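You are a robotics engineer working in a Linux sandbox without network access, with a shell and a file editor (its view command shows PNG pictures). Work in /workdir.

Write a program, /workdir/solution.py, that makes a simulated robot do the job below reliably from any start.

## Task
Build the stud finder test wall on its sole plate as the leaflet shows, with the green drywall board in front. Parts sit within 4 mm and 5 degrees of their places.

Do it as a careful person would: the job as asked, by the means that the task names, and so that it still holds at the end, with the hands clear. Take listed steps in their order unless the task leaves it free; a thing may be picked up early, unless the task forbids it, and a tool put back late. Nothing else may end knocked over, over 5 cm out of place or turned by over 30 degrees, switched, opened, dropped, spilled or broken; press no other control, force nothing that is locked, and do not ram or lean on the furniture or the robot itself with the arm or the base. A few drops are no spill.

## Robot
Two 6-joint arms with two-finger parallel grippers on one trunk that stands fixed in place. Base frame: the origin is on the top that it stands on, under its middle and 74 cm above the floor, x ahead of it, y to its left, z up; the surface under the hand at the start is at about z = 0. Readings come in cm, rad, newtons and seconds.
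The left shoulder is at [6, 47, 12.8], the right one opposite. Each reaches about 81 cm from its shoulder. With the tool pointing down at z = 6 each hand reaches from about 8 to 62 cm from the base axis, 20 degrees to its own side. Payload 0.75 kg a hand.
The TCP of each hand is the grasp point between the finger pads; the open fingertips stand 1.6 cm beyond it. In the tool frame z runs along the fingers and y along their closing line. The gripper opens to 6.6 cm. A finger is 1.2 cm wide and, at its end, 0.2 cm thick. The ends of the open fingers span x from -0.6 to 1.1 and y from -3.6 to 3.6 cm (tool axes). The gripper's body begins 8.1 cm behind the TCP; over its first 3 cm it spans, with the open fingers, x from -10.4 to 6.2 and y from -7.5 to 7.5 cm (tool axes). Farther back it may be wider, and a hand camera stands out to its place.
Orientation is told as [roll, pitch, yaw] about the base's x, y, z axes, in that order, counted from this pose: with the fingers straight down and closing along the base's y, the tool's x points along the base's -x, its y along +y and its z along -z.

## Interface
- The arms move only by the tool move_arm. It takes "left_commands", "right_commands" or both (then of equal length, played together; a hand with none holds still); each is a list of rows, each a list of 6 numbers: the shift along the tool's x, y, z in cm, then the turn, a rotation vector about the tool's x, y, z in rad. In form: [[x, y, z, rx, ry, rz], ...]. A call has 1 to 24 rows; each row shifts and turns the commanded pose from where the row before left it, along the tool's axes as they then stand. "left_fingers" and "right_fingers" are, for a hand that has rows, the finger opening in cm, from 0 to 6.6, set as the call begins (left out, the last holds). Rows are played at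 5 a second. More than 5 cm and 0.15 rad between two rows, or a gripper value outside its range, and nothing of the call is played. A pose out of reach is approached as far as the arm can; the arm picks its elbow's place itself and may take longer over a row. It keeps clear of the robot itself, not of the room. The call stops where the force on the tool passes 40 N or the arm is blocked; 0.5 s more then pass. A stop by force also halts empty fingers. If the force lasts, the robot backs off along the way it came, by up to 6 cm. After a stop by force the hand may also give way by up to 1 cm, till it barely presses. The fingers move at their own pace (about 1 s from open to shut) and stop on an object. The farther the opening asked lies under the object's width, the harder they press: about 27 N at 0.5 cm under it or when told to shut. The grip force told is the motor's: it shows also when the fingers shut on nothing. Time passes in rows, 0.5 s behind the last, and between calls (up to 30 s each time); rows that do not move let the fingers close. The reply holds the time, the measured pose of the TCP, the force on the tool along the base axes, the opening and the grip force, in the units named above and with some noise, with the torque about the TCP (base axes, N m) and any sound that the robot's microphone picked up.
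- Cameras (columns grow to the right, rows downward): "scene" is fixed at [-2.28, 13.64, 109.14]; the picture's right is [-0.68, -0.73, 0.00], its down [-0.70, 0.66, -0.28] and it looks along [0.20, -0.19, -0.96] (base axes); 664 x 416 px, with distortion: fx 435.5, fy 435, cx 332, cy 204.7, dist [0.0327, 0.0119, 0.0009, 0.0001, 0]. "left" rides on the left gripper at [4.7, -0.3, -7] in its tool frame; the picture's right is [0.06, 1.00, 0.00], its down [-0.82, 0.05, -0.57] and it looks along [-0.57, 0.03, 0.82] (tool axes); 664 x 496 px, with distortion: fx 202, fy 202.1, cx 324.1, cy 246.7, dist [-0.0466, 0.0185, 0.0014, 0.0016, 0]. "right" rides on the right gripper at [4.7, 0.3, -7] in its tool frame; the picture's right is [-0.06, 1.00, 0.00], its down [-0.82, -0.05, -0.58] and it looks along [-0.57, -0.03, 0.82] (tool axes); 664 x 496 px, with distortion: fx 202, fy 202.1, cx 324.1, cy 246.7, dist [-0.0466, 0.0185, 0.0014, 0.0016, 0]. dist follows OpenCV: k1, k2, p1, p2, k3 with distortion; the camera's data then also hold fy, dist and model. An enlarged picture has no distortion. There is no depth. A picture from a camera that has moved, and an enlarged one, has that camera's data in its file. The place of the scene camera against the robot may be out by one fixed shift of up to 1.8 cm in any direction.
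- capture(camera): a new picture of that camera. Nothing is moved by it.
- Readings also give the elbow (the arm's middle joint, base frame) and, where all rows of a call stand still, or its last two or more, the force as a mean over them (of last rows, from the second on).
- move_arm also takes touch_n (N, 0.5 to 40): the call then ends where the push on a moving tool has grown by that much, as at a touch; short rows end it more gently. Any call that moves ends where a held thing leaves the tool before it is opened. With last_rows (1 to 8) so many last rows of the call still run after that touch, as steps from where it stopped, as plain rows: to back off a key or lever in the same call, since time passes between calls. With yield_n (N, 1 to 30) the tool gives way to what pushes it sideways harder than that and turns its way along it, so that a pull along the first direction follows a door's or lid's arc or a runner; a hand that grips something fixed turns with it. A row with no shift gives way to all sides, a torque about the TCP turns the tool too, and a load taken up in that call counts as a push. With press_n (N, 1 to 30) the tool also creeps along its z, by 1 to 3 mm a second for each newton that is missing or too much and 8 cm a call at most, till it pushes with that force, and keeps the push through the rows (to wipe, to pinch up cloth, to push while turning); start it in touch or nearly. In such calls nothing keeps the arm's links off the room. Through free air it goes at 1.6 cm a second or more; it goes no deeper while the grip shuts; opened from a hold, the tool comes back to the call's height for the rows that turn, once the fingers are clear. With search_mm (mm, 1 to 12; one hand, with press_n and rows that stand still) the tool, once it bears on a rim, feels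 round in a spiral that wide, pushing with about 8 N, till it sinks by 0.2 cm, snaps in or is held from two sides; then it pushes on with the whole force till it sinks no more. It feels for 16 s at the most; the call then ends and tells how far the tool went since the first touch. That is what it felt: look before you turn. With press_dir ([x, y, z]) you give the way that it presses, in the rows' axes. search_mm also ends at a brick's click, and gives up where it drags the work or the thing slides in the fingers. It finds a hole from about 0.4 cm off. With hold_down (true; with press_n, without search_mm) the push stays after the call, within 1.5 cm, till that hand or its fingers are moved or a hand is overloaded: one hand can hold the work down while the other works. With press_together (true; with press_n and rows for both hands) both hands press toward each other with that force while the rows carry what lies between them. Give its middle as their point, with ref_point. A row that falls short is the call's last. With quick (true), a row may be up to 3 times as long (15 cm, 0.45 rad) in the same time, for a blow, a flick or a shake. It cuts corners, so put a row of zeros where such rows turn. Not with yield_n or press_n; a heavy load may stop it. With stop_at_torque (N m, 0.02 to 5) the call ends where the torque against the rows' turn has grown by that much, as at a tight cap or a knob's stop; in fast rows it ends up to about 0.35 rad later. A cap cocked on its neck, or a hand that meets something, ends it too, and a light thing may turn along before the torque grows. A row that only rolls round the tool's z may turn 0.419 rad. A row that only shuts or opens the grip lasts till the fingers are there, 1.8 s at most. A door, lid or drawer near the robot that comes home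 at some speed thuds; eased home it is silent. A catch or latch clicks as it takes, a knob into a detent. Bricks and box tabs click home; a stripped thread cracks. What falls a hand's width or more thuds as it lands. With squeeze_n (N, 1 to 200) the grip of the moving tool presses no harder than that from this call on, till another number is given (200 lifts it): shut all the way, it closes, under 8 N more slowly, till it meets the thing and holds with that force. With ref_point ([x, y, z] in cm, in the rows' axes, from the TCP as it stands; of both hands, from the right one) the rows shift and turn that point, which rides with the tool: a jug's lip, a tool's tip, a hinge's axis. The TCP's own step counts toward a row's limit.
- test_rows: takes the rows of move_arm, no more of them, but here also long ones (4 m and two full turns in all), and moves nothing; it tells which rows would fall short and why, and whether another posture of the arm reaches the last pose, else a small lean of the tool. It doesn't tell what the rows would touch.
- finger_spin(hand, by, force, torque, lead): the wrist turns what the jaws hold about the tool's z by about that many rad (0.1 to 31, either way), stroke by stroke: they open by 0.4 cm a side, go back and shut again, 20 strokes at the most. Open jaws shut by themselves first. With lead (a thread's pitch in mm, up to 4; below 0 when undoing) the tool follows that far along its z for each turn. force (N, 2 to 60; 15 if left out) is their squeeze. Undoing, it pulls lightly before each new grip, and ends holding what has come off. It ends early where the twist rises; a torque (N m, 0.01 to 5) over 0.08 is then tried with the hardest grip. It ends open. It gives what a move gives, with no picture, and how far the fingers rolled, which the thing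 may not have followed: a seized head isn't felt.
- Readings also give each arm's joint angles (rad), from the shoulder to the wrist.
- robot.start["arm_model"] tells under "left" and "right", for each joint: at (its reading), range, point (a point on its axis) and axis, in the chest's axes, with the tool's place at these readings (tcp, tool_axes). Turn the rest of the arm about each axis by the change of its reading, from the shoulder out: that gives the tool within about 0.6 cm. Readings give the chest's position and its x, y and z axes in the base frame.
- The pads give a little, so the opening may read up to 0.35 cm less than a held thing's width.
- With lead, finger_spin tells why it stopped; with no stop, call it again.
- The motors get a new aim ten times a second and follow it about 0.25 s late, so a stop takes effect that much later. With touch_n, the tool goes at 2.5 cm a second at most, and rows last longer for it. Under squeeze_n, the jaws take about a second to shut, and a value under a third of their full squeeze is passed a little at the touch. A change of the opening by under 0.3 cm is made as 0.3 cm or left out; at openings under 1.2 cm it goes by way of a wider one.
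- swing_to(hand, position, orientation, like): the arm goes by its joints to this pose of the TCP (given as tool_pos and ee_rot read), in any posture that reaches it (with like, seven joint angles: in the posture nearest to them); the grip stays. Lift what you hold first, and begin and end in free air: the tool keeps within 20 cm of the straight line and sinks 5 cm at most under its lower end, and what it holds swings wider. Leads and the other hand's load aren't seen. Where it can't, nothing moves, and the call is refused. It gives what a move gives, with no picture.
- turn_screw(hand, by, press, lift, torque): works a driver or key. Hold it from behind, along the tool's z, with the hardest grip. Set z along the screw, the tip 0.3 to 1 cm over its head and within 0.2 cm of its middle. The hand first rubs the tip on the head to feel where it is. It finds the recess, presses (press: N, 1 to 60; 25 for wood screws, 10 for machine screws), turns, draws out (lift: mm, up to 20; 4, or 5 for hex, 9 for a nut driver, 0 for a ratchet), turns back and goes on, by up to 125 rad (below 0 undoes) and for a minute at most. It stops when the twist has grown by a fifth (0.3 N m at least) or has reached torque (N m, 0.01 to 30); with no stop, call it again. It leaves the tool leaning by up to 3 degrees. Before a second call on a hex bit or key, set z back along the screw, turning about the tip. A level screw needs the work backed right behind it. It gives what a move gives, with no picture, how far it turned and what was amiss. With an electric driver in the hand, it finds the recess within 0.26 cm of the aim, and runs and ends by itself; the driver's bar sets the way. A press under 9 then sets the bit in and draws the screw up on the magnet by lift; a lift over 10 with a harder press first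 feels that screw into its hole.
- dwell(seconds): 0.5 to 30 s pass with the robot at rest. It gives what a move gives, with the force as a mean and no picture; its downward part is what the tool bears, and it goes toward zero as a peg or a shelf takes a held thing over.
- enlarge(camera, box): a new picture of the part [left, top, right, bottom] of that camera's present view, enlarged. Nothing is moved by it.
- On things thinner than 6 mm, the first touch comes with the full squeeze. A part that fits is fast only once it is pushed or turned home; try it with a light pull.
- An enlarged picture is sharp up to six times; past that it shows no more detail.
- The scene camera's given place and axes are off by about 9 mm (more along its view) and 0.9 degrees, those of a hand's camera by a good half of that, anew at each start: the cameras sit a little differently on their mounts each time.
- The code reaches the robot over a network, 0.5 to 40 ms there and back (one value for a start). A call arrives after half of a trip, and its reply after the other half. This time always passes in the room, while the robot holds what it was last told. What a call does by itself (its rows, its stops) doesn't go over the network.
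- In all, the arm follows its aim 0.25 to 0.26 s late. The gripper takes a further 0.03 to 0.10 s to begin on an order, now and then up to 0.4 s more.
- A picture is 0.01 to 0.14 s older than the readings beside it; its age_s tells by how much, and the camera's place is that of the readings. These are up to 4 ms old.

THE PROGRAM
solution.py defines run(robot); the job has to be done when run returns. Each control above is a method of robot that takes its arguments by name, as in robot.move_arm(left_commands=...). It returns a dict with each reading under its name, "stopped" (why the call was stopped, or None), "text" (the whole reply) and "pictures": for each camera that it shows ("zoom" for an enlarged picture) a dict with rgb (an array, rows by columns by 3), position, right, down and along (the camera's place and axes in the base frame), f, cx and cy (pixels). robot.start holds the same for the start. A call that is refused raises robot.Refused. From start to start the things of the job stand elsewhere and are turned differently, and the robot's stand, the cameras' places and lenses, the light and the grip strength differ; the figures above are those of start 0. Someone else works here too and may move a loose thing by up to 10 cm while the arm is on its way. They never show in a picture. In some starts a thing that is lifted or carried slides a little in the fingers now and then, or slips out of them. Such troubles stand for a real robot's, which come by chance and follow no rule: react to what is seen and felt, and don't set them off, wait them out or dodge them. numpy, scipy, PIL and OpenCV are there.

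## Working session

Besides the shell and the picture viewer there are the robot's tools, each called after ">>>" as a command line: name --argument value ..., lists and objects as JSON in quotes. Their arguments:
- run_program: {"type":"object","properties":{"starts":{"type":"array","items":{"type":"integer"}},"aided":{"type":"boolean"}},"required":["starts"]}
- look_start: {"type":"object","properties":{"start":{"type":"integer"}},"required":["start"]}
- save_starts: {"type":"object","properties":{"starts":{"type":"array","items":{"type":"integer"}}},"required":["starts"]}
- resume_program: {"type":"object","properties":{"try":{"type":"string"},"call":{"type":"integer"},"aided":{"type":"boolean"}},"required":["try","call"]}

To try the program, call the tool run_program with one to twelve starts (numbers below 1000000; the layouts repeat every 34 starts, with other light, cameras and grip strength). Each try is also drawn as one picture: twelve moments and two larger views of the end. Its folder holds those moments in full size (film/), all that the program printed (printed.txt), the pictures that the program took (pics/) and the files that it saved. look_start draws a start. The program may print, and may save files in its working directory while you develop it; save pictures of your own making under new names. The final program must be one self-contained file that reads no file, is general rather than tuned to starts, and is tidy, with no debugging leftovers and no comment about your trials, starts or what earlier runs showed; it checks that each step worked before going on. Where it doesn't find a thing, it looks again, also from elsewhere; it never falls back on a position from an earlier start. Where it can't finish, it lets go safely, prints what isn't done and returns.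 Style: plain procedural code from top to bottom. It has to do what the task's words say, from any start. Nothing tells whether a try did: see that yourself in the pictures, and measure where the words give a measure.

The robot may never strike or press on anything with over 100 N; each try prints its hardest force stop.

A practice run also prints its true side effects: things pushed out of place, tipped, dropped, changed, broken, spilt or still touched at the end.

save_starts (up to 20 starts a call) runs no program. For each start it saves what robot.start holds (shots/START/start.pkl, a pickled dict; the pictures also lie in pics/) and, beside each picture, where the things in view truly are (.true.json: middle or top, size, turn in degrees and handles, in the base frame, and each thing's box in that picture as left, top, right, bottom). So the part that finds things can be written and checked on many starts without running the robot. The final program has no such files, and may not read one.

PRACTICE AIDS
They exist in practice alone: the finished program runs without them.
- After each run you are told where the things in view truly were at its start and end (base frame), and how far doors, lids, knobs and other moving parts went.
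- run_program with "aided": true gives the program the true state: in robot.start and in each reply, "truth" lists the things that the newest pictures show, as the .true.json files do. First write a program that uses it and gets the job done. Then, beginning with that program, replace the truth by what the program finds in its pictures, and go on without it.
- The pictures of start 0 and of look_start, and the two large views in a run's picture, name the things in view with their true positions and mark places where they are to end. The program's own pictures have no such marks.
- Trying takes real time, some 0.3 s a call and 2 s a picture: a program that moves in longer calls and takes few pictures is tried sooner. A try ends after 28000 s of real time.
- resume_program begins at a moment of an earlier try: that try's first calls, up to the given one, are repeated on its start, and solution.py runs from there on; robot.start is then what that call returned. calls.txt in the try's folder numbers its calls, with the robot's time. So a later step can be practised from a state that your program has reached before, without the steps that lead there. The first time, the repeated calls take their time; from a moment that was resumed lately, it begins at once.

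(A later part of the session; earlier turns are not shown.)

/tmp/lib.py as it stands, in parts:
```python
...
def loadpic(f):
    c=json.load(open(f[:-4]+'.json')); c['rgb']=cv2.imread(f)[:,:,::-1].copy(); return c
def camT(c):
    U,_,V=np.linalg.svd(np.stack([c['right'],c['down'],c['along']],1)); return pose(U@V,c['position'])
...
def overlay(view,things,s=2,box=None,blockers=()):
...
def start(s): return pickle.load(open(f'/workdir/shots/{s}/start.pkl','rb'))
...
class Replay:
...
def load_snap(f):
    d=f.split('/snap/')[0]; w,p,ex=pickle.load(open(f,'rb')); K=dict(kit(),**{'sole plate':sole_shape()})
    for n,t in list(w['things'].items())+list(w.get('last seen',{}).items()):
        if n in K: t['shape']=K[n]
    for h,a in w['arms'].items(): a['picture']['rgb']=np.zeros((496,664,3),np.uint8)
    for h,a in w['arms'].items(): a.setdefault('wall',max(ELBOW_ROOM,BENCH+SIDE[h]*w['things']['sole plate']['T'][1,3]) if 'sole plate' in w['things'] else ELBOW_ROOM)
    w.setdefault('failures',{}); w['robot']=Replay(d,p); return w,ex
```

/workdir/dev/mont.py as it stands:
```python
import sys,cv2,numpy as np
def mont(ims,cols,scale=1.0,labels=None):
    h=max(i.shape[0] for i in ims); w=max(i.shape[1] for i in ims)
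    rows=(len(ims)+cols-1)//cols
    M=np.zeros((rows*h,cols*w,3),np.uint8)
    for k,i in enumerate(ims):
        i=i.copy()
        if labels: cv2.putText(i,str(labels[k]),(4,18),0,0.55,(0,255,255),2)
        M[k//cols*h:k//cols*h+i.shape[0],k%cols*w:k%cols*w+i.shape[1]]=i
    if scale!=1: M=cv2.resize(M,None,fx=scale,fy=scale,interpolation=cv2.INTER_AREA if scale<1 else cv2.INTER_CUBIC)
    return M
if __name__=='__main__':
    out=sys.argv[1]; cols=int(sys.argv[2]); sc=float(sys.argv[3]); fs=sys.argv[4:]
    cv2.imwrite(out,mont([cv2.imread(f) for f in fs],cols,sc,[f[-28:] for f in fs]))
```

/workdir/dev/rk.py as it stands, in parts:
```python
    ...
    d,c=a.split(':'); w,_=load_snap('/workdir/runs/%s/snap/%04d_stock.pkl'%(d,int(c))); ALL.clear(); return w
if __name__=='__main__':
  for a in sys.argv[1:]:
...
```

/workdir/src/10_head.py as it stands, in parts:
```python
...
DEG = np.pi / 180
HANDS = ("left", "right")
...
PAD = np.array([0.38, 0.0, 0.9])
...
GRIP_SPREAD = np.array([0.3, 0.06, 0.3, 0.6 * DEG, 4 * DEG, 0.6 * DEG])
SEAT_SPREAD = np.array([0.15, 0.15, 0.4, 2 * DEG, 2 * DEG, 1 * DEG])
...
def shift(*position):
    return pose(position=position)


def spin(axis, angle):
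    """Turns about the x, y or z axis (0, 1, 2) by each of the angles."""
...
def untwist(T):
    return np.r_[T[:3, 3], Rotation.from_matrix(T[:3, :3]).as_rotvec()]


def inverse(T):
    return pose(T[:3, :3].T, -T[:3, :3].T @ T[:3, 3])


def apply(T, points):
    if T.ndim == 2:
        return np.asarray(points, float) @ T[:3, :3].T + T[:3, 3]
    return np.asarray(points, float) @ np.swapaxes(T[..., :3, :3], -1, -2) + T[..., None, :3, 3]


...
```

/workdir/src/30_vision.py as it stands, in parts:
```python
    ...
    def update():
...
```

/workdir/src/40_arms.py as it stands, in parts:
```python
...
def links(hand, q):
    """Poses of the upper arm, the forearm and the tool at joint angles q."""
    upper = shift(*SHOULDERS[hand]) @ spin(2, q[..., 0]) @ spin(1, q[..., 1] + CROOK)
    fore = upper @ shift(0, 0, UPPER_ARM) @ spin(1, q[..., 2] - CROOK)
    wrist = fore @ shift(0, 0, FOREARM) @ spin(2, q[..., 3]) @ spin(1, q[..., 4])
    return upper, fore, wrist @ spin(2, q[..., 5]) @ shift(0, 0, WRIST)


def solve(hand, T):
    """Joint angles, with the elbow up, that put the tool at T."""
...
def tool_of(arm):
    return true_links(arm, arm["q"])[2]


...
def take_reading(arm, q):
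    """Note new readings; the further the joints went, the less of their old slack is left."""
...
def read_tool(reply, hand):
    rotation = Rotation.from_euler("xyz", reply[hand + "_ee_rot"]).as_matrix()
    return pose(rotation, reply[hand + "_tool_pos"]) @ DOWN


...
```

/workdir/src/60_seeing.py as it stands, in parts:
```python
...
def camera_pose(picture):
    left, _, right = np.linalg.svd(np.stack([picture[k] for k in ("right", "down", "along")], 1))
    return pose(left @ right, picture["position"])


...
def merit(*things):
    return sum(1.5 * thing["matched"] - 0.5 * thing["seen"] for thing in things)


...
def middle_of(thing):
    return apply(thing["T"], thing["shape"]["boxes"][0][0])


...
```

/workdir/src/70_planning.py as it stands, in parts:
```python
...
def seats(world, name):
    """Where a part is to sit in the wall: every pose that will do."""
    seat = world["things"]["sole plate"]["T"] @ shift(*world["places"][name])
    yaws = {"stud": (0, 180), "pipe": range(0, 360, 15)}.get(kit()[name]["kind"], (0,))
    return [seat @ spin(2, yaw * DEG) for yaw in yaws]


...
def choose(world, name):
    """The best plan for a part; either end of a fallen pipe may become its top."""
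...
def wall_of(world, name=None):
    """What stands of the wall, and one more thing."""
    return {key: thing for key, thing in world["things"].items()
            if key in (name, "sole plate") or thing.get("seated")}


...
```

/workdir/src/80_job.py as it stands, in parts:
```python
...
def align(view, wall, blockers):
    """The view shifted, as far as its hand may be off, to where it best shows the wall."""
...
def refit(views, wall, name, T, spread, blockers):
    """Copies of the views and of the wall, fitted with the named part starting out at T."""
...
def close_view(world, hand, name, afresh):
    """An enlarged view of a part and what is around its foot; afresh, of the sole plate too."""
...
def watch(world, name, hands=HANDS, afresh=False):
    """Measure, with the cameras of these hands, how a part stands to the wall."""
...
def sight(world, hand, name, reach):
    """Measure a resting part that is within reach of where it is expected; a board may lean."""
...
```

View /tmp/m1.png

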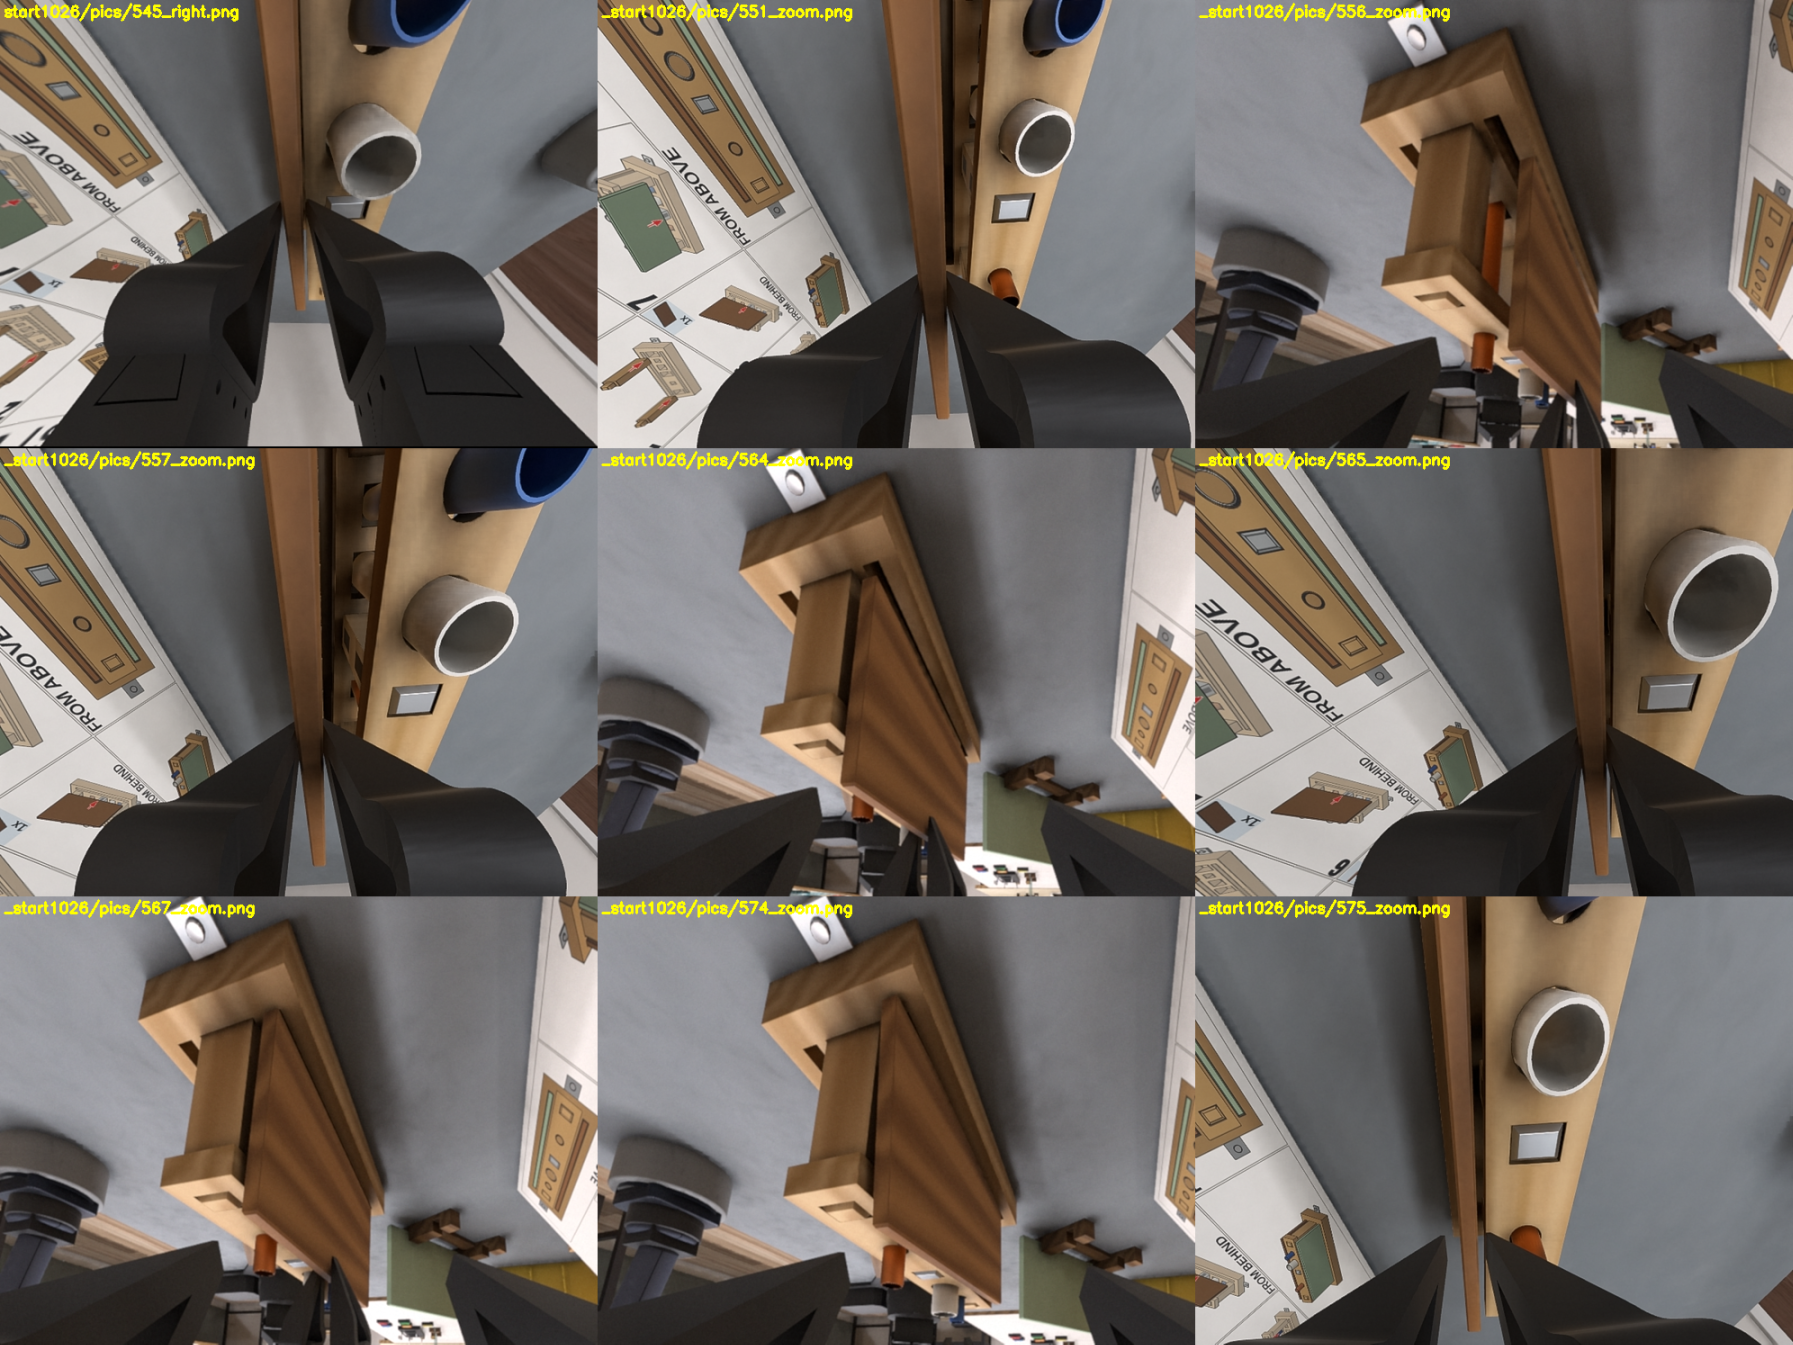

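```bash
cd /workdir && ls runs/027_start1026/pics/*.png | awk -F/ '{print $4}' | awk -F_ '$1>=440 && $1<=545' | tr '\n' ' '; echo; cat runs/027_start1026/printed.txt; grep -n "plywood" runs/028_start1026/log.txt | cut -c1-200
```

```text
441_zoom.png 442_zoom.png 445_zoom.png 446_zoom.png 457_zoom.png 458_zoom.png 460_zoom.png 461_zoom.png 467_zoom.png 468_zoom.png 479_right.png 481_right.png 485_right.png 488_right.png 496_zoom.png 501_zoom.png 502_zoom.png 504_zoom.png 505_zoom.png 507_zoom.png 508_zoom.png 514_zoom.png 515_zoom.png 520_zoom.png 521_zoom.png 525_zoom.png 526_zoom.png 536_right.png 539_right.png 543_right.png 545_right.png 
The wall is built.
1:[31 p12] STOCK {'leaflet': (58.6, 3.6, 1.1, 1.4), 'top plate': (18.4, 33.3, 0.9, 4.9), 'drywall board': (42.0, -34.1, 7.3, 1.9), 'plywood board': (46.9, -30.6, 7.3, 1.6), 'pine stud 1': (37.8, 25.0,
173:[475 p132] CHOOSE plywood board right lean 10 pad [ 0.   0.  12.2] to [33.42 -2.54  1.2 ] True t=919
205:[546 p159] ENTERED plywood board 2.0 dips 5 pics 22
208:[557 p161] SEATED plywood board foot [-0.07  0.02  0.06] lean [-0.  -0.1] yaw 0.0 | true [34.2 -2.9  7.7] est-true [-0.78  0.43  0.06] tilt 0
```

```bash
cd /workdir && P=runs/027_start1026/pics; python dev/mont.py /tmp/m1.png 4 0.72 $P/501_zoom.png $P/504_zoom.png $P/507_zoom.png $P/514_zoom.png $P/515_zoom.png $P/520_zoom.png $P/521_zoom.png $P/525_zoom.png $P/526_zoom.png $P/536_right.png $P/539_right.png $P/543_right.png; sed -n 173,209p runs/028_start1026/log.txt | cut -c1-220
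```

```text
[475 p132] CHOOSE plywood board right lean 10 pad [ 0.   0.  12.2] to [33.42 -2.54  1.2 ] True t=919
[478 p133]  sight moved [ 0.05 -0.2  -0.04] m 102/103 | true [ 47.  -31.4   7.3] est-true [0.08 0.85 0.05] tilt 0
[480 p134]  sight moved [-0.16  0.11  0.22] m 85/88 | true [ 47.  -31.4   7.3] est-true [0.02 0.9  0.05] tilt 0
[484 p135]  sight moved [-0.23  0.01  0.02] m 62/84 | true [ 47.  -31.4   7.3] est-true [-0.13  1.13  0.05] tilt 0
[486 p136]  sight moved [ 0.34 -0.06 -0.41] m 73/82 | true [ 47.  -31.4   7.3] est-true [-0.07  1.    0.05] tilt 0
[491 p136] PICK opening 0.88
[493 p137]  watch*1 foot [0.49 2.11 7.45] lean [-0.39 -0.04] yaw -0.4 m 67/69 sole 70/80 dgrip [ 0.06  0.   -0.13] [0.1 0.5 0.3] | true [36.3 -3.4 14.9] est-true [-0.76  0.46  0.25] tilt 1
[497 p137]  post left eye-work [-25.27   9.26  22.81]
[499 p139]  watch*2 foot [-0.32  1.89  4.42] lean [0.79 0.03] yaw -0.4 m 218/267 sole 120/135 dgrip [-0.16 -0.    0.01] [ 0.3 -1.1 -0.1] | true [36.  -2.9 11.9] est-true [-0.7   0.64  0.22] tilt 1
[501 p139]  steer 3.10 (2) foot [ 0.04 -0.16  3.06] lean [ 0.29 -0.16] yaw 0.3 Fz 1
[503 p141]  watch 2 foot [ 0.14 -0.26  2.85] lean [0.18 0.22] yaw 0.4 m 209/270 sole 139/140 dgrip [ 0.14 -0.    0.2 ] [-0.3  0.2  0.1] | true [34.  -3.2 10.5] est-true [-0.81  0.49  0.05] tilt 0
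[507 p141]  steer 2.50 (4) foot [-0.13  0.07  2.54] lean [-0.01  0.46] yaw -0.1 Fz 0
[509 p143]  watch 2 foot [-0.23  0.16  2.52] lean [0.24 0.12] yaw -0.2 m 213/273 sole 135/138 dgrip [-0.04  0.    0.04] [ 0.3 -0.2 -0. ] | true [34.3 -2.9 10.2] est-true [-0.71  0.57  0.02] tilt 0
[511 p143]  steer 2.50 (2) foot [-0.12  0.07  2.47] lean [0.24 0.12] yaw -0.1 Fz 1
[512 p143]  dip 1.35 (1) foot [ 0.3  -0.14  1.54] lean [-1.11  0.68] yaw 0.0 Fz -0
[514 p145]  watch 2 foot [ 0.58 -0.02  1.79] lean [-2.3   0.03] yaw -0.1 m 199/229 sole 107/139 dgrip [-0.01  0.   -0.28] [ 0.7  1.2 -0.1] | true [34.2 -3.4  9.2] est-true [-0.79  0.54  0.28] tilt 3
[515 p145]  dip 3.03 (1) foot [ 0.51 -0.01  2.69] lean [-1.59 -0.41] yaw 0.1 Fz -4
[517 p147]  watch 2 foot [ 0.57 -0.04  2.73] lean [-1.85 -0.36] yaw 0.0 m 198/261 sole 139/142 dgrip [-0.01 -0.   -0.01] [-0.   0.3  0. ] | true [34.1 -3.4 10.1] est-true [-0.75  0.49  0.32] tilt 2
[520 p147]  steer 2.50 (3) foot [-0.09  0.14  2.55] lean [ 0.96 -0.51] yaw -0.1 Fz 2
[522 p149]  watch 2 foot [-0.26  0.25  2.53] lean [ 1.15 -0.88] yaw -0.1 m 221/267 sole 119/138 dgrip [-0.15 -0.    0.06] [ 0.4 -0.2 -0.1] | true [34.3 -3.1 10. ] est-true [-0.73  0.69  0.23] tilt 1
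[525 p149]  steer 2.50 (3) foot [0.02 0.02 2.37] lean [ 0.72 -0.41] yaw 0.1 Fz -4
[527 p151]  watch 2 foot [-0.04  0.    2.14] lean [ 0.68 -0.36] yaw -0.0 m 205/268 sole 134/138 dgrip [-0.01 -0.    0.23] [-0.   0.   0.1] | true [34.1 -3.3  9.8] est-true [-0.72  0.72  0.04] tilt 0
[531 p151]  steer 2.50 (4) foot [-0.06  0.06  2.46] lean [ 0.15 -0.02] yaw 0.1 Fz -5
[532 p151]  dip 1.33 (1) foot [-0.22  0.2   1.64] lean [-0.16  0.31] yaw -0.1 Fz 0
[534 p153]  watch 2 foot [0.25 0.13 1.86] lean [-1.81  0.62] yaw 0.2 m 189/234 sole 100/111 dgrip [-0.02  0.01 -0.33] [-0.2  1.5 -0.2] | true [34.3 -3.3  9.2] est-true [-0.68  0.72  0.36] tilt 3
[535 p153]  dip 2.93 (1) foot [0.29 0.18 2.55] lean [-1.51  0.25] yaw -0.1 Fz -3
[537 p155]  watch 2 foot [0.27 0.24 2.57] lean [-1.56  0.11] yaw -0.1 m 216/267 sole 117/137 dgrip [ 0.02 -0.    0.09] [0.  0.2 0. ] | true [34.4 -3.3 10. ] est-true [-0.73  0.67  0.27] tilt 2
[541 p155]  steer 2.50 (4) foot [-0.04  0.07  2.35] lean [ 0.46 -0.32] yaw 0.2 Fz -2
[543 p157]  watch 2 foot [-0.06  0.07  2.35] lean [ 0.33 -0.41] yaw 0.2 m 200/269 sole 135/138 dgrip [-0.05 -0.01  0.03] [ 0.2  0.1 -0. ] | true [34.1 -3.2  9.8] est-true [-0.66  0.68  0.25] tilt 1
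[543 p157]  steer 2.50 (0) foot [-0.06  0.07  2.35] lean [ 0.33 -0.41] yaw 0.2 Fz -2
[544 p157]  dip 1.31 (1) foot [-0.06  0.15  1.42] lean [-0.27 -0.05] yaw 0.2 Fz -4
[546 p159]  watch 2 foot [-0.06  0.07  1.46] lean [0.17 0.28] yaw 0.0 m 172/217 sole 101/105 dgrip [ 0.08  0.   -0.06] [-0.2 -0.4  0.2] | true [34.2 -3.1  8.8] est-true [-0.68  0.6   0.36] tilt 1
[546 p159] ENTERED plywood board 2.0 dips 5 pics 22
[546 p159]  steer 1.50 (0) foot [-0.06  0.07  1.46] lean [0.17 0.28] yaw 0.0 Fz -4
[551 p161]  watch*2 foot [-0.07  0.02  0.06] lean [-0.  -0.1] yaw 0.0 m 200/258 sole 107/119  | true [34.2 -2.9  7.7] est-true [-0.78  0.43  0.06] tilt 0
[557 p161] SEATED plywood board foot [-0.07  0.02  0.06] lean [-0.  -0.1] yaw 0.0 | true [34.2 -2.9  7.7] est-true [-0.78  0.43  0.06] tilt 0
[561 p161] CHOOSE drywall board right lean 0 pad [ 0.   0.  12.2] to [27.02 -2.71  1.2 ] True t=1067
```

View /tmp/m1.png

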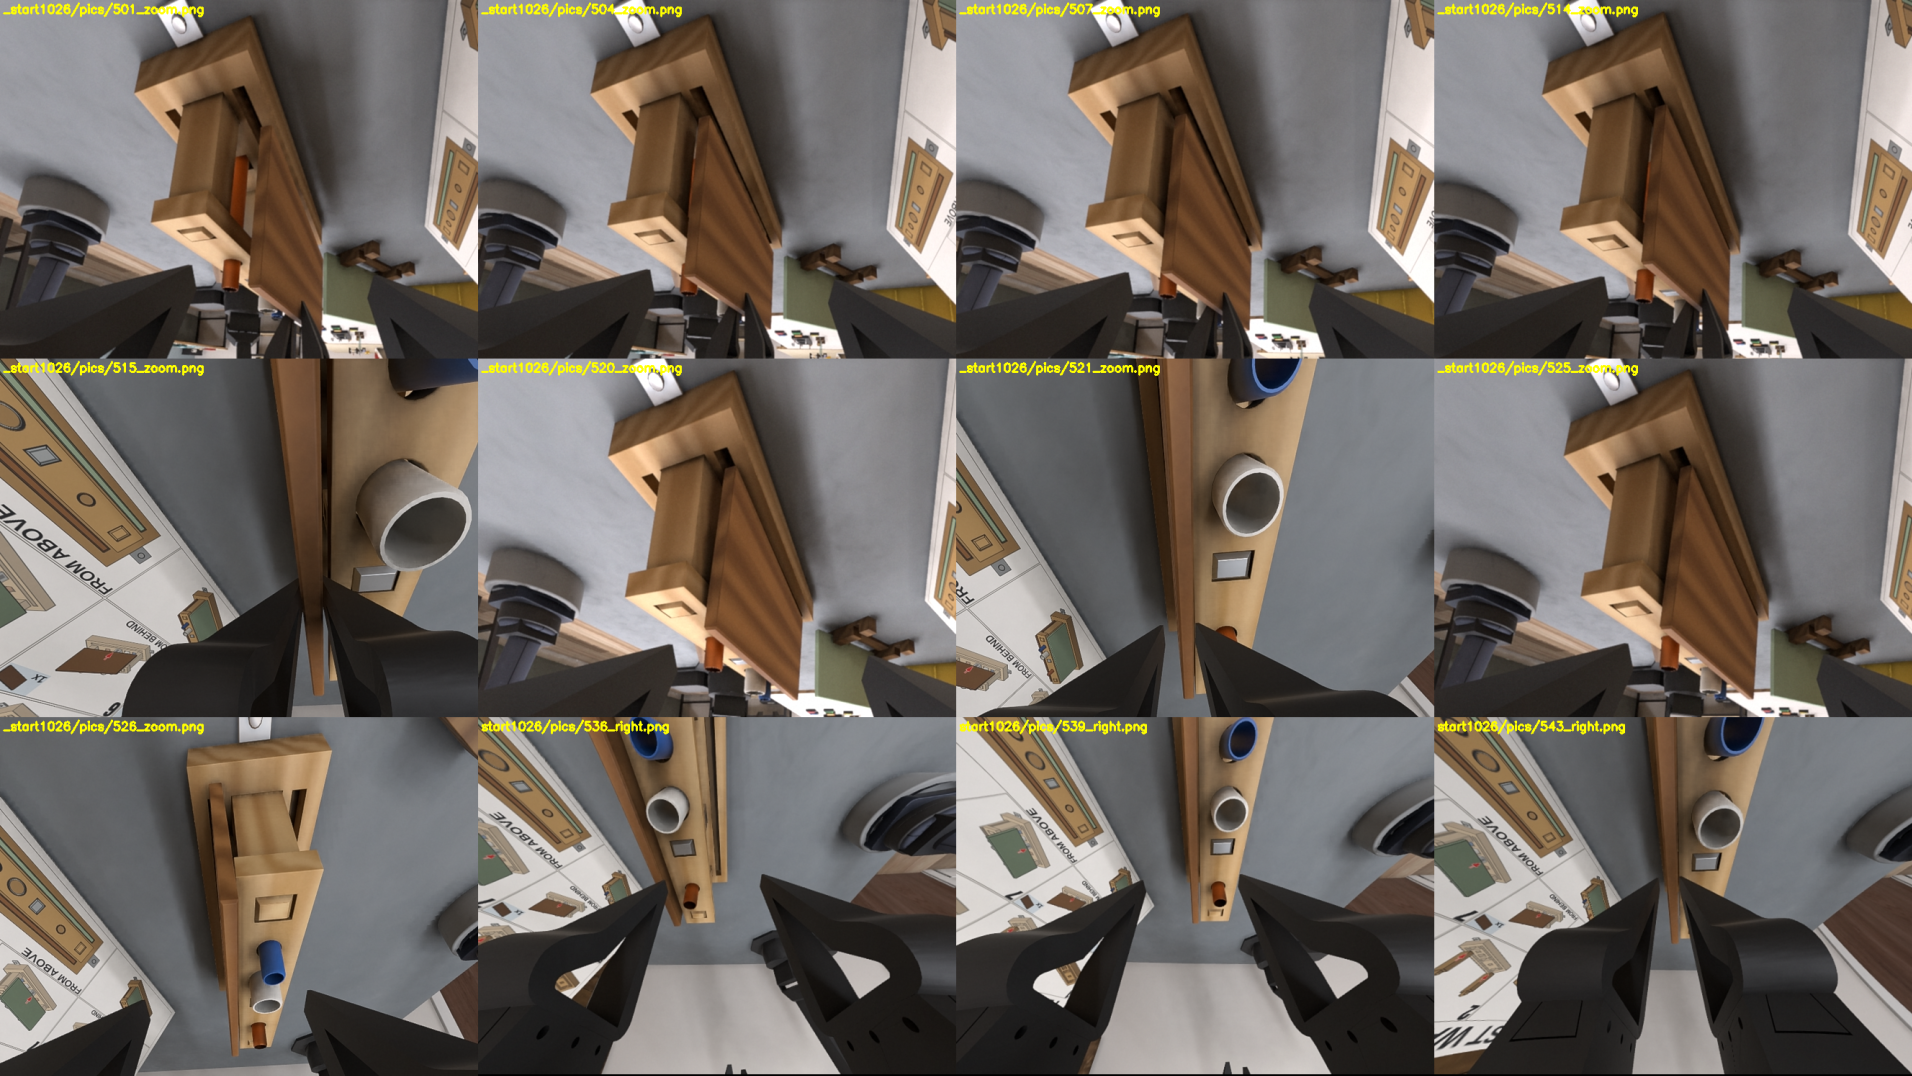

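```bash
cd /workdir && sed -n 1,283p src/40_arms.py
```

```text
# ---------------------------------------------------------------- arms
# An arm is a dict with its joint readings "q" and the joints last commanded, "aim".  Its "errors"
# lead from the readings to the truth: a twist of the base, a lasting offset and a passing slack
# for each joint, and a twist of the tool.  They are estimated by a Kalman filter.

SLACK = np.array([0.25, 0.3, 0.3, 0.35, 0.35, 0.35]) * DEG


def new_arm(hand):
    base = np.r_[1.8, 1.8, 0.3, np.array([0.3, 0.3, 2.0]) * DEG]
    offsets = np.array([0.8, 0.8, 1.0, 3.0, 2.5, 2.5]) * DEG
    spread = np.r_[base, offsets, SLACK, 0.15, 0.1, 0.2, np.full(3, 0.6 * DEG)]
    return dict(hand=hand, errors=np.zeros(24), cov=np.diag(spread ** 2), q=None, aim=None,
                play=np.zeros(6), in_step=False, wall=ELBOW_ROOM)


def links(hand, q):
    """Poses of the upper arm, the forearm and the tool at joint angles q."""
    upper = shift(*SHOULDERS[hand]) @ spin(2, q[..., 0]) @ spin(1, q[..., 1] + CROOK)
    fore = upper @ shift(0, 0, UPPER_ARM) @ spin(1, q[..., 2] - CROOK)
    wrist = fore @ shift(0, 0, FOREARM) @ spin(2, q[..., 3]) @ spin(1, q[..., 4])
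    return upper, fore, wrist @ spin(2, q[..., 5]) @ shift(0, 0, WRIST)


def solve(hand, T):
    """Joint angles, with the elbow up, that put the tool at T."""
    x, y, z = np.moveaxis(T[..., :3, 3] - WRIST * T[..., :3, 2] - SHOULDERS[hand], -1, 0)
    waist, reach = np.arctan2(y, x), np.sqrt(x * x + y * y + z * z)
    upper, fore = (np.arccos(z / reach) + sign * np.arccos(
        np.clip((a * a + reach ** 2 - b * b) / (2 * a * reach), -1, 1))
        for sign, a, b in ((-1, UPPER_ARM, FOREARM), (1, FOREARM, UPPER_ARM)))
    W = spin(1, -fore) @ spin(2, -waist) @ T
    return np.stack([waist, upper - CROOK, fore - upper + CROOK,
                     np.arctan2(W[..., 1, 2], W[..., 0, 2]), np.arccos(W[..., 2, 2].clip(-1, 1)),
                     np.arctan2(W[..., 2, 1], -W[..., 2, 0])], -1)


def true_links(arm, q, errors=None):
    errors = arm["errors"] if errors is None else errors
    upper, fore, tool = links(arm["hand"], q + errors[6:12] + errors[12:18])
    base = twist(errors[:6])
    return base @ upper, base @ fore, base @ tool @ twist(errors[18:])


def tool_of(arm):
    return true_links(arm, arm["q"])[2]


def joints_for(arm, T):
    """The readings at which the tool truly is at T; not a number where it cannot get there."""
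    errors = arm["errors"]
    true = solve(arm["hand"], inverse(twist(errors[:6])) @ T @ inverse(twist(errors[18:])))
    q = true - errors[6:12] - errors[12:18]
    within = ((q > LOWEST) & (q < HIGHEST)).all(-1) & (true[..., 2] > LOWEST[2])
    return np.where(within[..., None], q, np.nan)


def droop(q):
    """How far the arm's weight pulls each joint past its aim."""
    upper, fore = np.sin(q[..., 1] + CROOK), np.sin(q[..., 1] + q[..., 2])
    shoulder, elbow, none = 0.15 + 0.78 * upper + 0.63 * fore, 0.6 * fore, 0 * upper
    return np.stack([none, shoulder, elbow, none, none, none], -1) * DEG


def friction(q):
    """How far each joint's aim has to lead before it moves; the shoulder's grows with its load."""
    return np.array([0.3, 0.06, 0.38, 0, 0, 0.14]) * DEG + (0, 0.58, 0, 0, 0, 0) * abs(droop(q))


def gap_to_base(arm, q):
    """How far the hand is from where the robot would halt it, short of that arm's own base."""
    corners = [(x, y, -9.5) for x, wide in ((3, 7.5), (-3, 7.5), (6.2, 2), (-5, 0))
               for y in (-wide, wide)]
    points = apply(links(arm["hand"], q)[2], corners) - SHOULDERS[arm["hand"]]
    radius, height = np.linalg.norm(points[..., :2], axis=-1), points[..., 2]
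    return np.maximum(radius - 10.4 + 0.3 * np.maximum(height + 0.8, 0), height - 8.2).min(-1)


def gap_to_wall(arm, q):
    """How far the elbow is from the wall at that arm's side of the bench."""
    elbow = apply(true_links(arm, q)[0], [(-2, 0, 31)])[..., 0, :]
    return arm["wall"] - SIDE[arm["hand"]] * elbow[..., 1] - 4


def take_reading(arm, q):
    """Note new readings; the further the joints went, the less of their old slack is left."""
    if arm["q"] is not None:
        kept = np.exp(-np.abs(q - arm["q"]).sum() / 1.2)
        arm["errors"][12:18] *= kept
        arm["cov"][12:18] *= kept
        arm["cov"][:, 12:18] *= kept
        arm["cov"][12:18, 12:18] += np.diag((1 - kept ** 2) * SLACK ** 2)
    arm["q"] = q


def sensitivity(arm, q):
    """How the tool's true pose at q changes with each of the arm's errors."""
    back = inverse(true_links(arm, q)[2])
    return np.array([untwist(back @ true_links(arm, q, arm["errors"] + 1e-5 * e)[2]) / 1e-5
                     for e in np.eye(24)]).T


def expect(arm, view):
    """Give a view the pose at which the arm's errors put it, and that pose's covariance."""
    view["slopes"] = sensitivity(arm, view["q"])
    view["T"] = view["prior"] = true_links(arm, view["q"])[2]
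    view["cov"] = view["slopes"] @ arm["cov"] @ view["slopes"].T
    view["cov"] += np.diag(np.square([0.01] * 3 + [0.03 * DEG] * 3))


def learn(arm, view):
    """Correct the arm's errors by what the fit of a view has shown."""
    gain = arm["cov"] @ view["slopes"].T @ np.linalg.inv(view["cov"])
    arm["errors"] += gain @ untwist(inverse(view["prior"]) @ view["T"])
    arm["cov"] -= gain @ (view["cov"] - view["fitted"]) @ gain.T
    arm["cov"] = (arm["cov"] + arm["cov"].T) / 2
    arm["cov"][12:18, 12:18] += np.eye(6) * (0.06 * DEG) ** 2
    for _ in range(2):
        arm["errors"] += gain @ untwist(inverse(true_links(arm, view["q"])[2]) @ view["T"])


def arm_solids(arm, q=None, opening=None):
    upper, fore, tool = true_links(arm, arm["q"] if q is None else q)
    return [solid(upper, (-8, 3, -4.5, 4.5, -3, UPPER_ARM + 3)),
            solid(fore, (-3.3, 3.3, -3.5, 3.5, -3, FOREARM + 2)),
            hand_solid(tool, arm["opening"] if opening is None else opening)]


# ---------------------------------------------------------------- moving
# The world is a dict with the "robot", its "arms" and the "things" that have been found.

def ask(world, control, **arguments):
    try:
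        return getattr(world["robot"], control)(**arguments)
    except world["robot"].Refused as refusal:
        raise Trouble(f"{control} was refused: {refusal}")


def read_tool(reply, hand):
    rotation = Rotation.from_euler("xyz", reply[hand + "_ee_rot"]).as_matrix()
    return pose(rotation, reply[hand + "_tool_pos"]) @ DOWN


def note(world, reply):
    """Take in the readings of a reply; held parts move with their hands."""
    for hand, arm in world["arms"].items():
        take_reading(arm, solve(hand, read_tool(reply, hand)))
        arm.update(opening=reply[hand + "_opening"], posture=list(reply[hand + "_joint angles"]))
    for thing in world["things"].values():
        if thing.get("hand"):
            thing["T"] = tool_of(world["arms"][thing["hand"]]) @ thing["grip"]


def rows_of(hand, aims):
    """The rows that lead from the first joint aim through the others."""
    poses = links(hand, np.array(aims))[2]
    return [untwist(inverse(a) @ b).tolist() for a, b in zip(poses, poses[1:])]


def play(world, hand, aims, opening=None):
    """Send the hand through a list of joint aims."""
    arm = world["arms"][hand]
    aims = [arm["aim"], *aims]
    sizes = np.linalg.norm(np.reshape(rows_of(hand, aims), (-1, 2, 3)), axis=2) / (4.5, 0.135)
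    aims = np.vstack([np.linspace(a, b, int(size.max()) + 2)[1:]
                      for a, b, size in zip(aims, aims[1:], sizes)])
    fingers = {} if opening is None else {hand + "_fingers": float(min(opening, WIDE_OPEN))}
    lag = arm["aim"] - arm["q"]
    for batch in np.split(aims, range(24, len(aims), 24)):
        rows = rows_of(hand, [arm["aim"], *batch])
        reply = ask(world, "move_arm", **{hand + "_commands": rows}, **fingers)
        note(world, reply)
        trouble = reply["stopped"] or "out of reach" in reply["text"] and "out of reach"
        arm["aim"] = batch[-1]
        if trouble:
            arm.update(aim=arm["q"] - droop(arm["q"]), play=np.zeros(6), in_step=False)
        for name, thing in world["things"].items():
            if thing.get("hand") == hand and (arm["opening"] < thing["width"] - 0.45
                                              or "left the tool" in reply["text"]):
                del thing["hand"]
                raise Trouble(f"the {name} slipped out of the fingers")
        if trouble:
            raise Trouble(f"the {hand} arm was stopped: {trouble}")
    band = friction(arm["q"])
    arm["play"] = np.clip(arm["play"] + arm["aim"] - arm["q"] - lag, -band, band)


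def rest(world, hand, rows=1, opening=None):
    play(world, hand, [world["arms"][hand]["aim"]] * rows, opening)


def swing(world, hand, q):
    """Go by the joints to a pose nearby, which sets the command afresh."""
    arm, T = world["arms"][hand], links(hand, q)[2]
    angles = Rotation.from_matrix((T @ DOWN)[:3, :3]).as_euler("xyz")
    reply = ask(world, "swing_to", hand=hand, position=T[:3, 3].tolist(),
                orientation=angles.tolist(), like=arm["posture"])
    note(world, reply)
    arm.update(aim=q, play=np.zeros(6), in_step=not reply["stopped"])


def pace(hand, path, step):
    """Aims along a path of joint angles, about step cm apart, that start and stop gently."""
    points = links(hand, path)[2][:, :3, 3]
    lengths = np.maximum(np.linalg.norm(np.diff(points, axis=0), axis=1),
                         32 * np.abs(np.diff(path, axis=0)).sum(1) / 1.4)
    along = np.r_[0, np.cumsum(lengths + 1e-9)]
    count = int(along[-1] / step + 1.9 * min(1, along[-1] / step)) + 1
    speed = np.minimum(np.minimum(np.arange(count), np.arange(count)[::-1]) + 1, 3)
    marks = along[-1] * np.cumsum(speed) / speed.sum()
    return np.stack([np.interp(marks, along, joint) for joint in path.T], 1)


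def between(A, B, count):
    """Poses on the straight way from A to B."""
    move = untwist(inverse(A) @ B)
    return np.array([A @ twist(move * share) for share in np.linspace(0, 1, count)])


def follow(world, hand, path, step):
    """Take the joints along a path.  Each is first taken through its dead band, and none sets out
    far ahead of where it is, so that whatever is in the way is only pressed lightly."""
    arm = world["arms"][hand]
    if np.isnan(path).any():
        raise Trouble(f"the {hand} arm cannot reach")
    way, band = path[-1] - arm["q"], friction(arm["q"])
    lead = np.where(abs(way) > 0.07 * DEG, np.sign(way) * band - arm["play"], 0)
    most = band + 0.8 * DEG
    lead = np.clip(arm["aim"] + lead - arm["q"] + droop(arm["q"]), -most, most)
    aims = pace(hand, np.vstack([arm["q"], path]), step)
    aims = aims - droop(aims) + lead
    play(world, hand, np.vstack([aims, aims[-1]]))


def glide(world, hand, T, step=1.0):
    """Move the tool straight to T."""
    arm = world["arms"][hand]
    follow(world, hand, joints_for(arm, between(tool_of(arm), T, 8)[1:]), step)


def nod(arm, q, points, depth):
    """Joints that lower points on the tool by the shoulder alone, which strays least."""
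    point = apply(true_links(arm, q)[2], points).mean(0)
    return q + np.eye(6)[1] * depth / np.linalg.norm(point[:2] - SHOULDERS[arm["hand"]][:2])


def trim(arm, T, points):
    """Joints that bring points on the tool near to where T puts them, without bending the wrist,
    which only moves in jerks."""
    def error(q):
        tool = true_links(arm, q)[2]
        return np.r_[(apply(tool, points) - apply(T, points)).ravel(),
                     2 * untwist(inverse(T) @ tool)[3:]]

    smooth = np.eye(6)[[0, 1, 2, 5]]
    now = error(arm["q"])
    slopes = np.array([error(arm["q"] + 1e-4 * joint) - now for joint in smooth]).T / 1e-4
    return arm["q"] - np.linalg.lstsq(slopes, now, rcond=None)[0] @ smooth


def miss(arm, q, T, points):
    """How far points on the tool are from where T puts them: sideways and in height."""
    error = apply(true_links(arm, q)[2], points) - apply(T, points)
    return np.array([np.linalg.norm(error[:, :2], axis=1).max(), abs(error[:, 2]).max()])


def settle(world, hand, T, sideways, height, points=(PAD,), tries=5, step=1.5):
    """Go to T, and correct till the points are that near; the demand eases with each try."""
    arm = world["arms"][hand]
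    for attempt in range(tries):
        allowed = np.array([sideways, height]) * (1 + attempt / tries)
        off = miss(arm, arm["q"], T, points)
        if (off < allowed).all():
            return
        q = trim(arm, T, points)
        askew = np.linalg.norm(untwist(inverse(T) @ true_links(arm, q)[2])[3:])
        enough = (miss(arm, q, T, points) < 0.6 * allowed).all()
        if off.max() < 1.2 and askew < 1.2 * DEG and enough:
            follow(world, hand, q[None], step)
        else:
            glide(world, hand, T, step)
```

```bash
cd /workdir/dev && cat > rp1026.py <<'EOF'
import lib
from lib import *
D='/workdir/runs/027_start1026'; name='plywood board'
def setup():
    f=[f for f in sorted(glob.glob('/workdir/runs/028_start1026/snap/*_part.pkl')) if pickle.load(open(f,'rb'))[2]==name][0]
    w,_=load_snap(f); w['robot']=Replay(D,0); return w
f=sorted(glob.glob('/workdir/runs/028_start1026/snap/*_watch.pkl'))[1]
w,ex=load_snap(f); r=w['robot']
TOLD={h:inverse(links(h,w['arms'][h]['q'])[2])@camera_pose(loadpic(r.fs[r.p+k])) for k,h in enumerate(HANDS)}
def at(w,n,hands,opening):
    fs=w['robot'].fs; i=[int(f.split('/')[-1].split('_')[0]) for f in fs].index(n); w['robot'].p=i
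    for k,h in enumerate(hands):
        a=w['arms'][h]; take_reading(a,solve(h,camT(loadpic(fs[i+k]))@inverse(TOLD[h]))); a['opening']=opening if h=='right' else 6.6
    t=w['things'][name]
    if t.get('hand'): t['T']=tool_of(w['arms']['right'])@t['grip']
def rel(w):
    t=w['things'][name]; E=inverse(seats(w,name)[0])@t['T']; return 'foot %s lean %s m %d/%d'%(E[:3,3],E[:2,2]/DEG,t['matched'],t['seen'])
def replay(upto=999,quiet=False):
    w=setup(); hand,hold,spot,last=choose(w,name)
    for sights,watches in ((((479,6.6,2.4),(481,6.6,.8),(485,3.5,.8),(488,3.5,.8)),((496,['right'],True),(501,HANDS,True),(504,HANDS,False),(507,HANDS,False),(514,HANDS,False),(-520,HANDS,True),(-525,HANDS,True))),
                           (((536,6.6,2.4),(539,6.6,.8),(543,1.4,.8),(545,1.4,.8)),((551,['right'],True),(556,HANDS,True),(559,HANDS,False),(564,HANDS,False),(567,HANDS,False),(-574,HANDS,True)))):
        for n,o,r in sights:
            at(w,n,['right'],o); lib.sight(w,'right',name,r); t=w['things'][name]
            if not quiet: print(n,middle_of(t),t['matched'],t['seen'],'pad at',apply(inverse(t['T'])@tool_of(w['arms']['right']),PAD))
        t.update(hand='right',hold=hold,grip=inverse(hold),width=.85)
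        for n,hs,af in watches:
            if n<0: t=w['things'][name]; t.pop('hand',0); t['T']=spot
            at(w,abs(n),hs,.85 if n>0 else 1.35 if n!=-525 else 6.6)
            if abs(n)==upto: return w
            lib.watch(w,name,hs,af)
            if not quiet: print(n,rel(w),'pad at',apply(inverse(w['things'][name]['grip']),PAD))
    return w
if __name__=='__main__':
    st=start(0); print([untwist(inverse(TOLD[h])@inverse(read_tool(st,h))@camera_pose(st['pictures'][h])) for h in HANDS])
    replay()
EOF
python rp1026.py
```

```text
[array([ 0.01, -0.05, -0.05, -0.  ,  0.  ,  0.  ]), array([-0.1 , -0.07, -0.11,  0.  ,  0.  ,  0.  ])]
479 [ 47.07 -30.29   7.35] 102 104 pad at [-0.18 -6.35 19.46]
481 [ 47.02 -30.26   7.35] 83 88 pad at [ 0.39 -0.21 19.79]
485 [ 46.8  -29.98   7.35] 85 86 pad at [ 0.49  0.06 15.43]
488 [ 46.71 -29.87   7.35] 82 84 pad at [ 0.41 -0.   12.25]
496 foot [-0.56  2.06  6.66] lean [2.7  0.28] m 60/67 pad at [ 0.02  0.02 12.53]
501 foot [0.93 2.04 5.14] lean [-0.61 -0.45] m 205/250 pad at [-0.9  -0.01 11.28]
504 foot [0.76 0.36 3.62] lean [ 1.04 -1.18] m 197/252 pad at [-0.93 -0.01 11.3 ]
507 foot [ 0.88 -0.03  3.  ] lean [ 0.7  -0.46] m 206/253 pad at [-0.89  0.   11.49]
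514 foot [0.91 0.17 2.15] lean [ 0.51 -0.42] m 217/253 pad at [-0.91  0.   11.52]
-520 foot [-0.06  0.23  1.47] lean [-0.51 -2.69] m 179/280 pad at [-0.91  0.   11.52]
-525 foot [ 0.07 -0.02  1.43] lean [-0.46 -1.7 ] m 209/337 pad at [-0.91  0.   11.52]
536 [33.05 -3.32  9.13] 52 70 pad at [-0.49 -6.3  17.47]
539 [32.96 -3.21  9.13] 88 110 pad at [ 0.06 -0.22 18.34]
543 [32.99 -3.18  9.13] 87 95 pad at [-0.04 -0.04 15.1 ]
545 [33.17 -3.02  9.13] 70 98 pad at [-0.02 -0.05 12.25]
551 foot [-0.17  1.79  8.  ] lean [ 0.74 -0.53] m 63/67 pad at [ 0.06  0.04 12.29]
556 foot [1.34 1.87 3.33] lean [-1.21  0.69] m 189/256 pad at [-0.63  0.05 12.59]
559 foot [ 0.28 -0.25  3.19] lean [-1.33  1.21] m 210/268 pad at [-0.76  0.05 12.39]
564 foot [-0.37  0.22  2.65] lean [ 0.87 -1.35] m 205/265 pad at [-0.64  0.04 12.37]
567 foot [-0.29  0.06  1.44] lean [-0.07 -0.63] m 170/212 pad at [-0.67  0.04 12.45]
-574 foot [-0.   -0.01  0.  ] lean [-1.33 -0.04] m 118/254 pad at [-0.67  0.04 12.45]
```

```bash
cd /workdir/dev && cat > rp2.py <<'EOF'
from rp1026 import *
import copy
def multi(n,show=3):
    w=replay(n,True); wall=wall_of(w,name); part=wall[name]; held=bool(part.get('hand'))
    blockers=[t for k,t in w['things'].items() if k not in wall]
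    views=[close_view(w,h,name,True) for h in HANDS]
    views=[align(v,[wall[k] for k in wall if k!=name],blockers+[part]) for v in views]
    seat=seats(w,name)[0]; out=[]
    for x,z,p in itertools.product((-1,0,1),(-1,0,1) if held else (0,1,2),(-4,0,4)):
        T=part['T']@shift(x,0,z+6)@spin(1,p*DEG)@shift(0,0,-6)
        v,wl=refit(views,wall,name,T,GRIP_SPREAD if held else SEAT_SPREAD,blockers); t=wl[name]; E=inverse(seat)@t['T']
        out.append((merit(*wl.values()),merit(t),t['matched'],t['seen'],E[:3,3],E[:2,2]/DEG,v,wl))
    out.sort(key=lambda o:-o[0]); print('---',n)
    for o in out[:8]+out[13:14]: print(*o[:6])
    return [overlay(v,list(out[0][7].values()),1.5) for v in out[0][6]]
ims=[]
for n in map(int,sys.argv[1:]): ims+=multi(n)
cv2.imwrite('/tmp/m1.png',mont(ims,2,0.9))
EOF
time python rp2.py 520 567 574
```

```text
--- 520
533.0 143.5 203 322 [0.85 0.07 1.78] [ 1.57 -1.94]
521.5 132.0 186 294 [1.27 0.04 1.59] [-1.88 -1.67]
504.5 129.5 197 332 [0.55 0.08 1.89] [ 3.75 -1.94]
488.5 118.0 196 352 [-0.18  0.14  1.91] [ 1.17 -1.6 ]
442.0 64.5 129 258 [1.05 0.08 0.9 ] [-1.3  -1.15]
441.0 60.0 124 252 [ 1.07  0.1  -0.21] [-1.27 -1.14]
433.5 70.5 163 348 [-0.39  0.15  2.03] [ 3.57 -1.64]
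428.0 55.0 123 259 [ 1.37 -0.08  1.13] [-2.68 -0.52]
392.5 30.5 106 257 [ 0.01  0.14 -0.13] [-1.1  -1.29]
--- 567
440.0 190.0 213 259 [-0.39  0.16  2.2 ] [-0.61 -0.87]
436.5 188.0 211 257 [-0.52  0.22  2.3 ] [ 0.22 -1.16]
434.5 147.5 169 212 [-0.29  0.06  1.44] [-0.08 -0.63]
432.0 157.5 176 213 [-0.25  0.06  1.5 ] [-0.59 -0.62]
372.5 125.0 167 251 [0.76 0.24 2.34] [-0.07 -1.26]
365.0 72.5 128 239 [-0.59  0.16  1.83] [ 2.54 -1.05]
353.5 122.0 169 263 [-1.2   0.18  2.23] [-1.   -1.04]
352.5 123.0 169 261 [-1.25  0.24  2.34] [-0.14 -1.26]
334.0 42.5 100 215 [-0.44  0.14  0.88] [ 0.71 -0.99]
--- 574
562.5 122.5 168 259 [-1.24  0.01  0.42] [ 4.4 -0. ]
541.5 140.5 193 298 [-1.22  0.11  1.81] [ 0.72 -0.29]
535.5 92.5 147 256 [-0.49 -0.13  0.33] [4.26 0.49]
525.0 110.5 161 262 [-1.08  0.01  0.87] [0.41 0.08]
523.0 90.5 151 272 [-1.45  0.09  1.22] [ 3.9  -0.25]
521.5 118.0 176 292 [-1.43  0.14  2.  ] [ 3.21 -0.42]
519.5 94.0 150 262 [ 0.47 -0.07  1.15] [4.01 0.56]
513.0 73.5 138 267 [-0.51  0.01  1.13] [ 4.6  -0.09]
495.5 74.0 136 260 [-1.06  0.02  0.34] [-0.11 -0.05]
real	1m36.456s
user	1m34.534s
sys	0m1.776s
```

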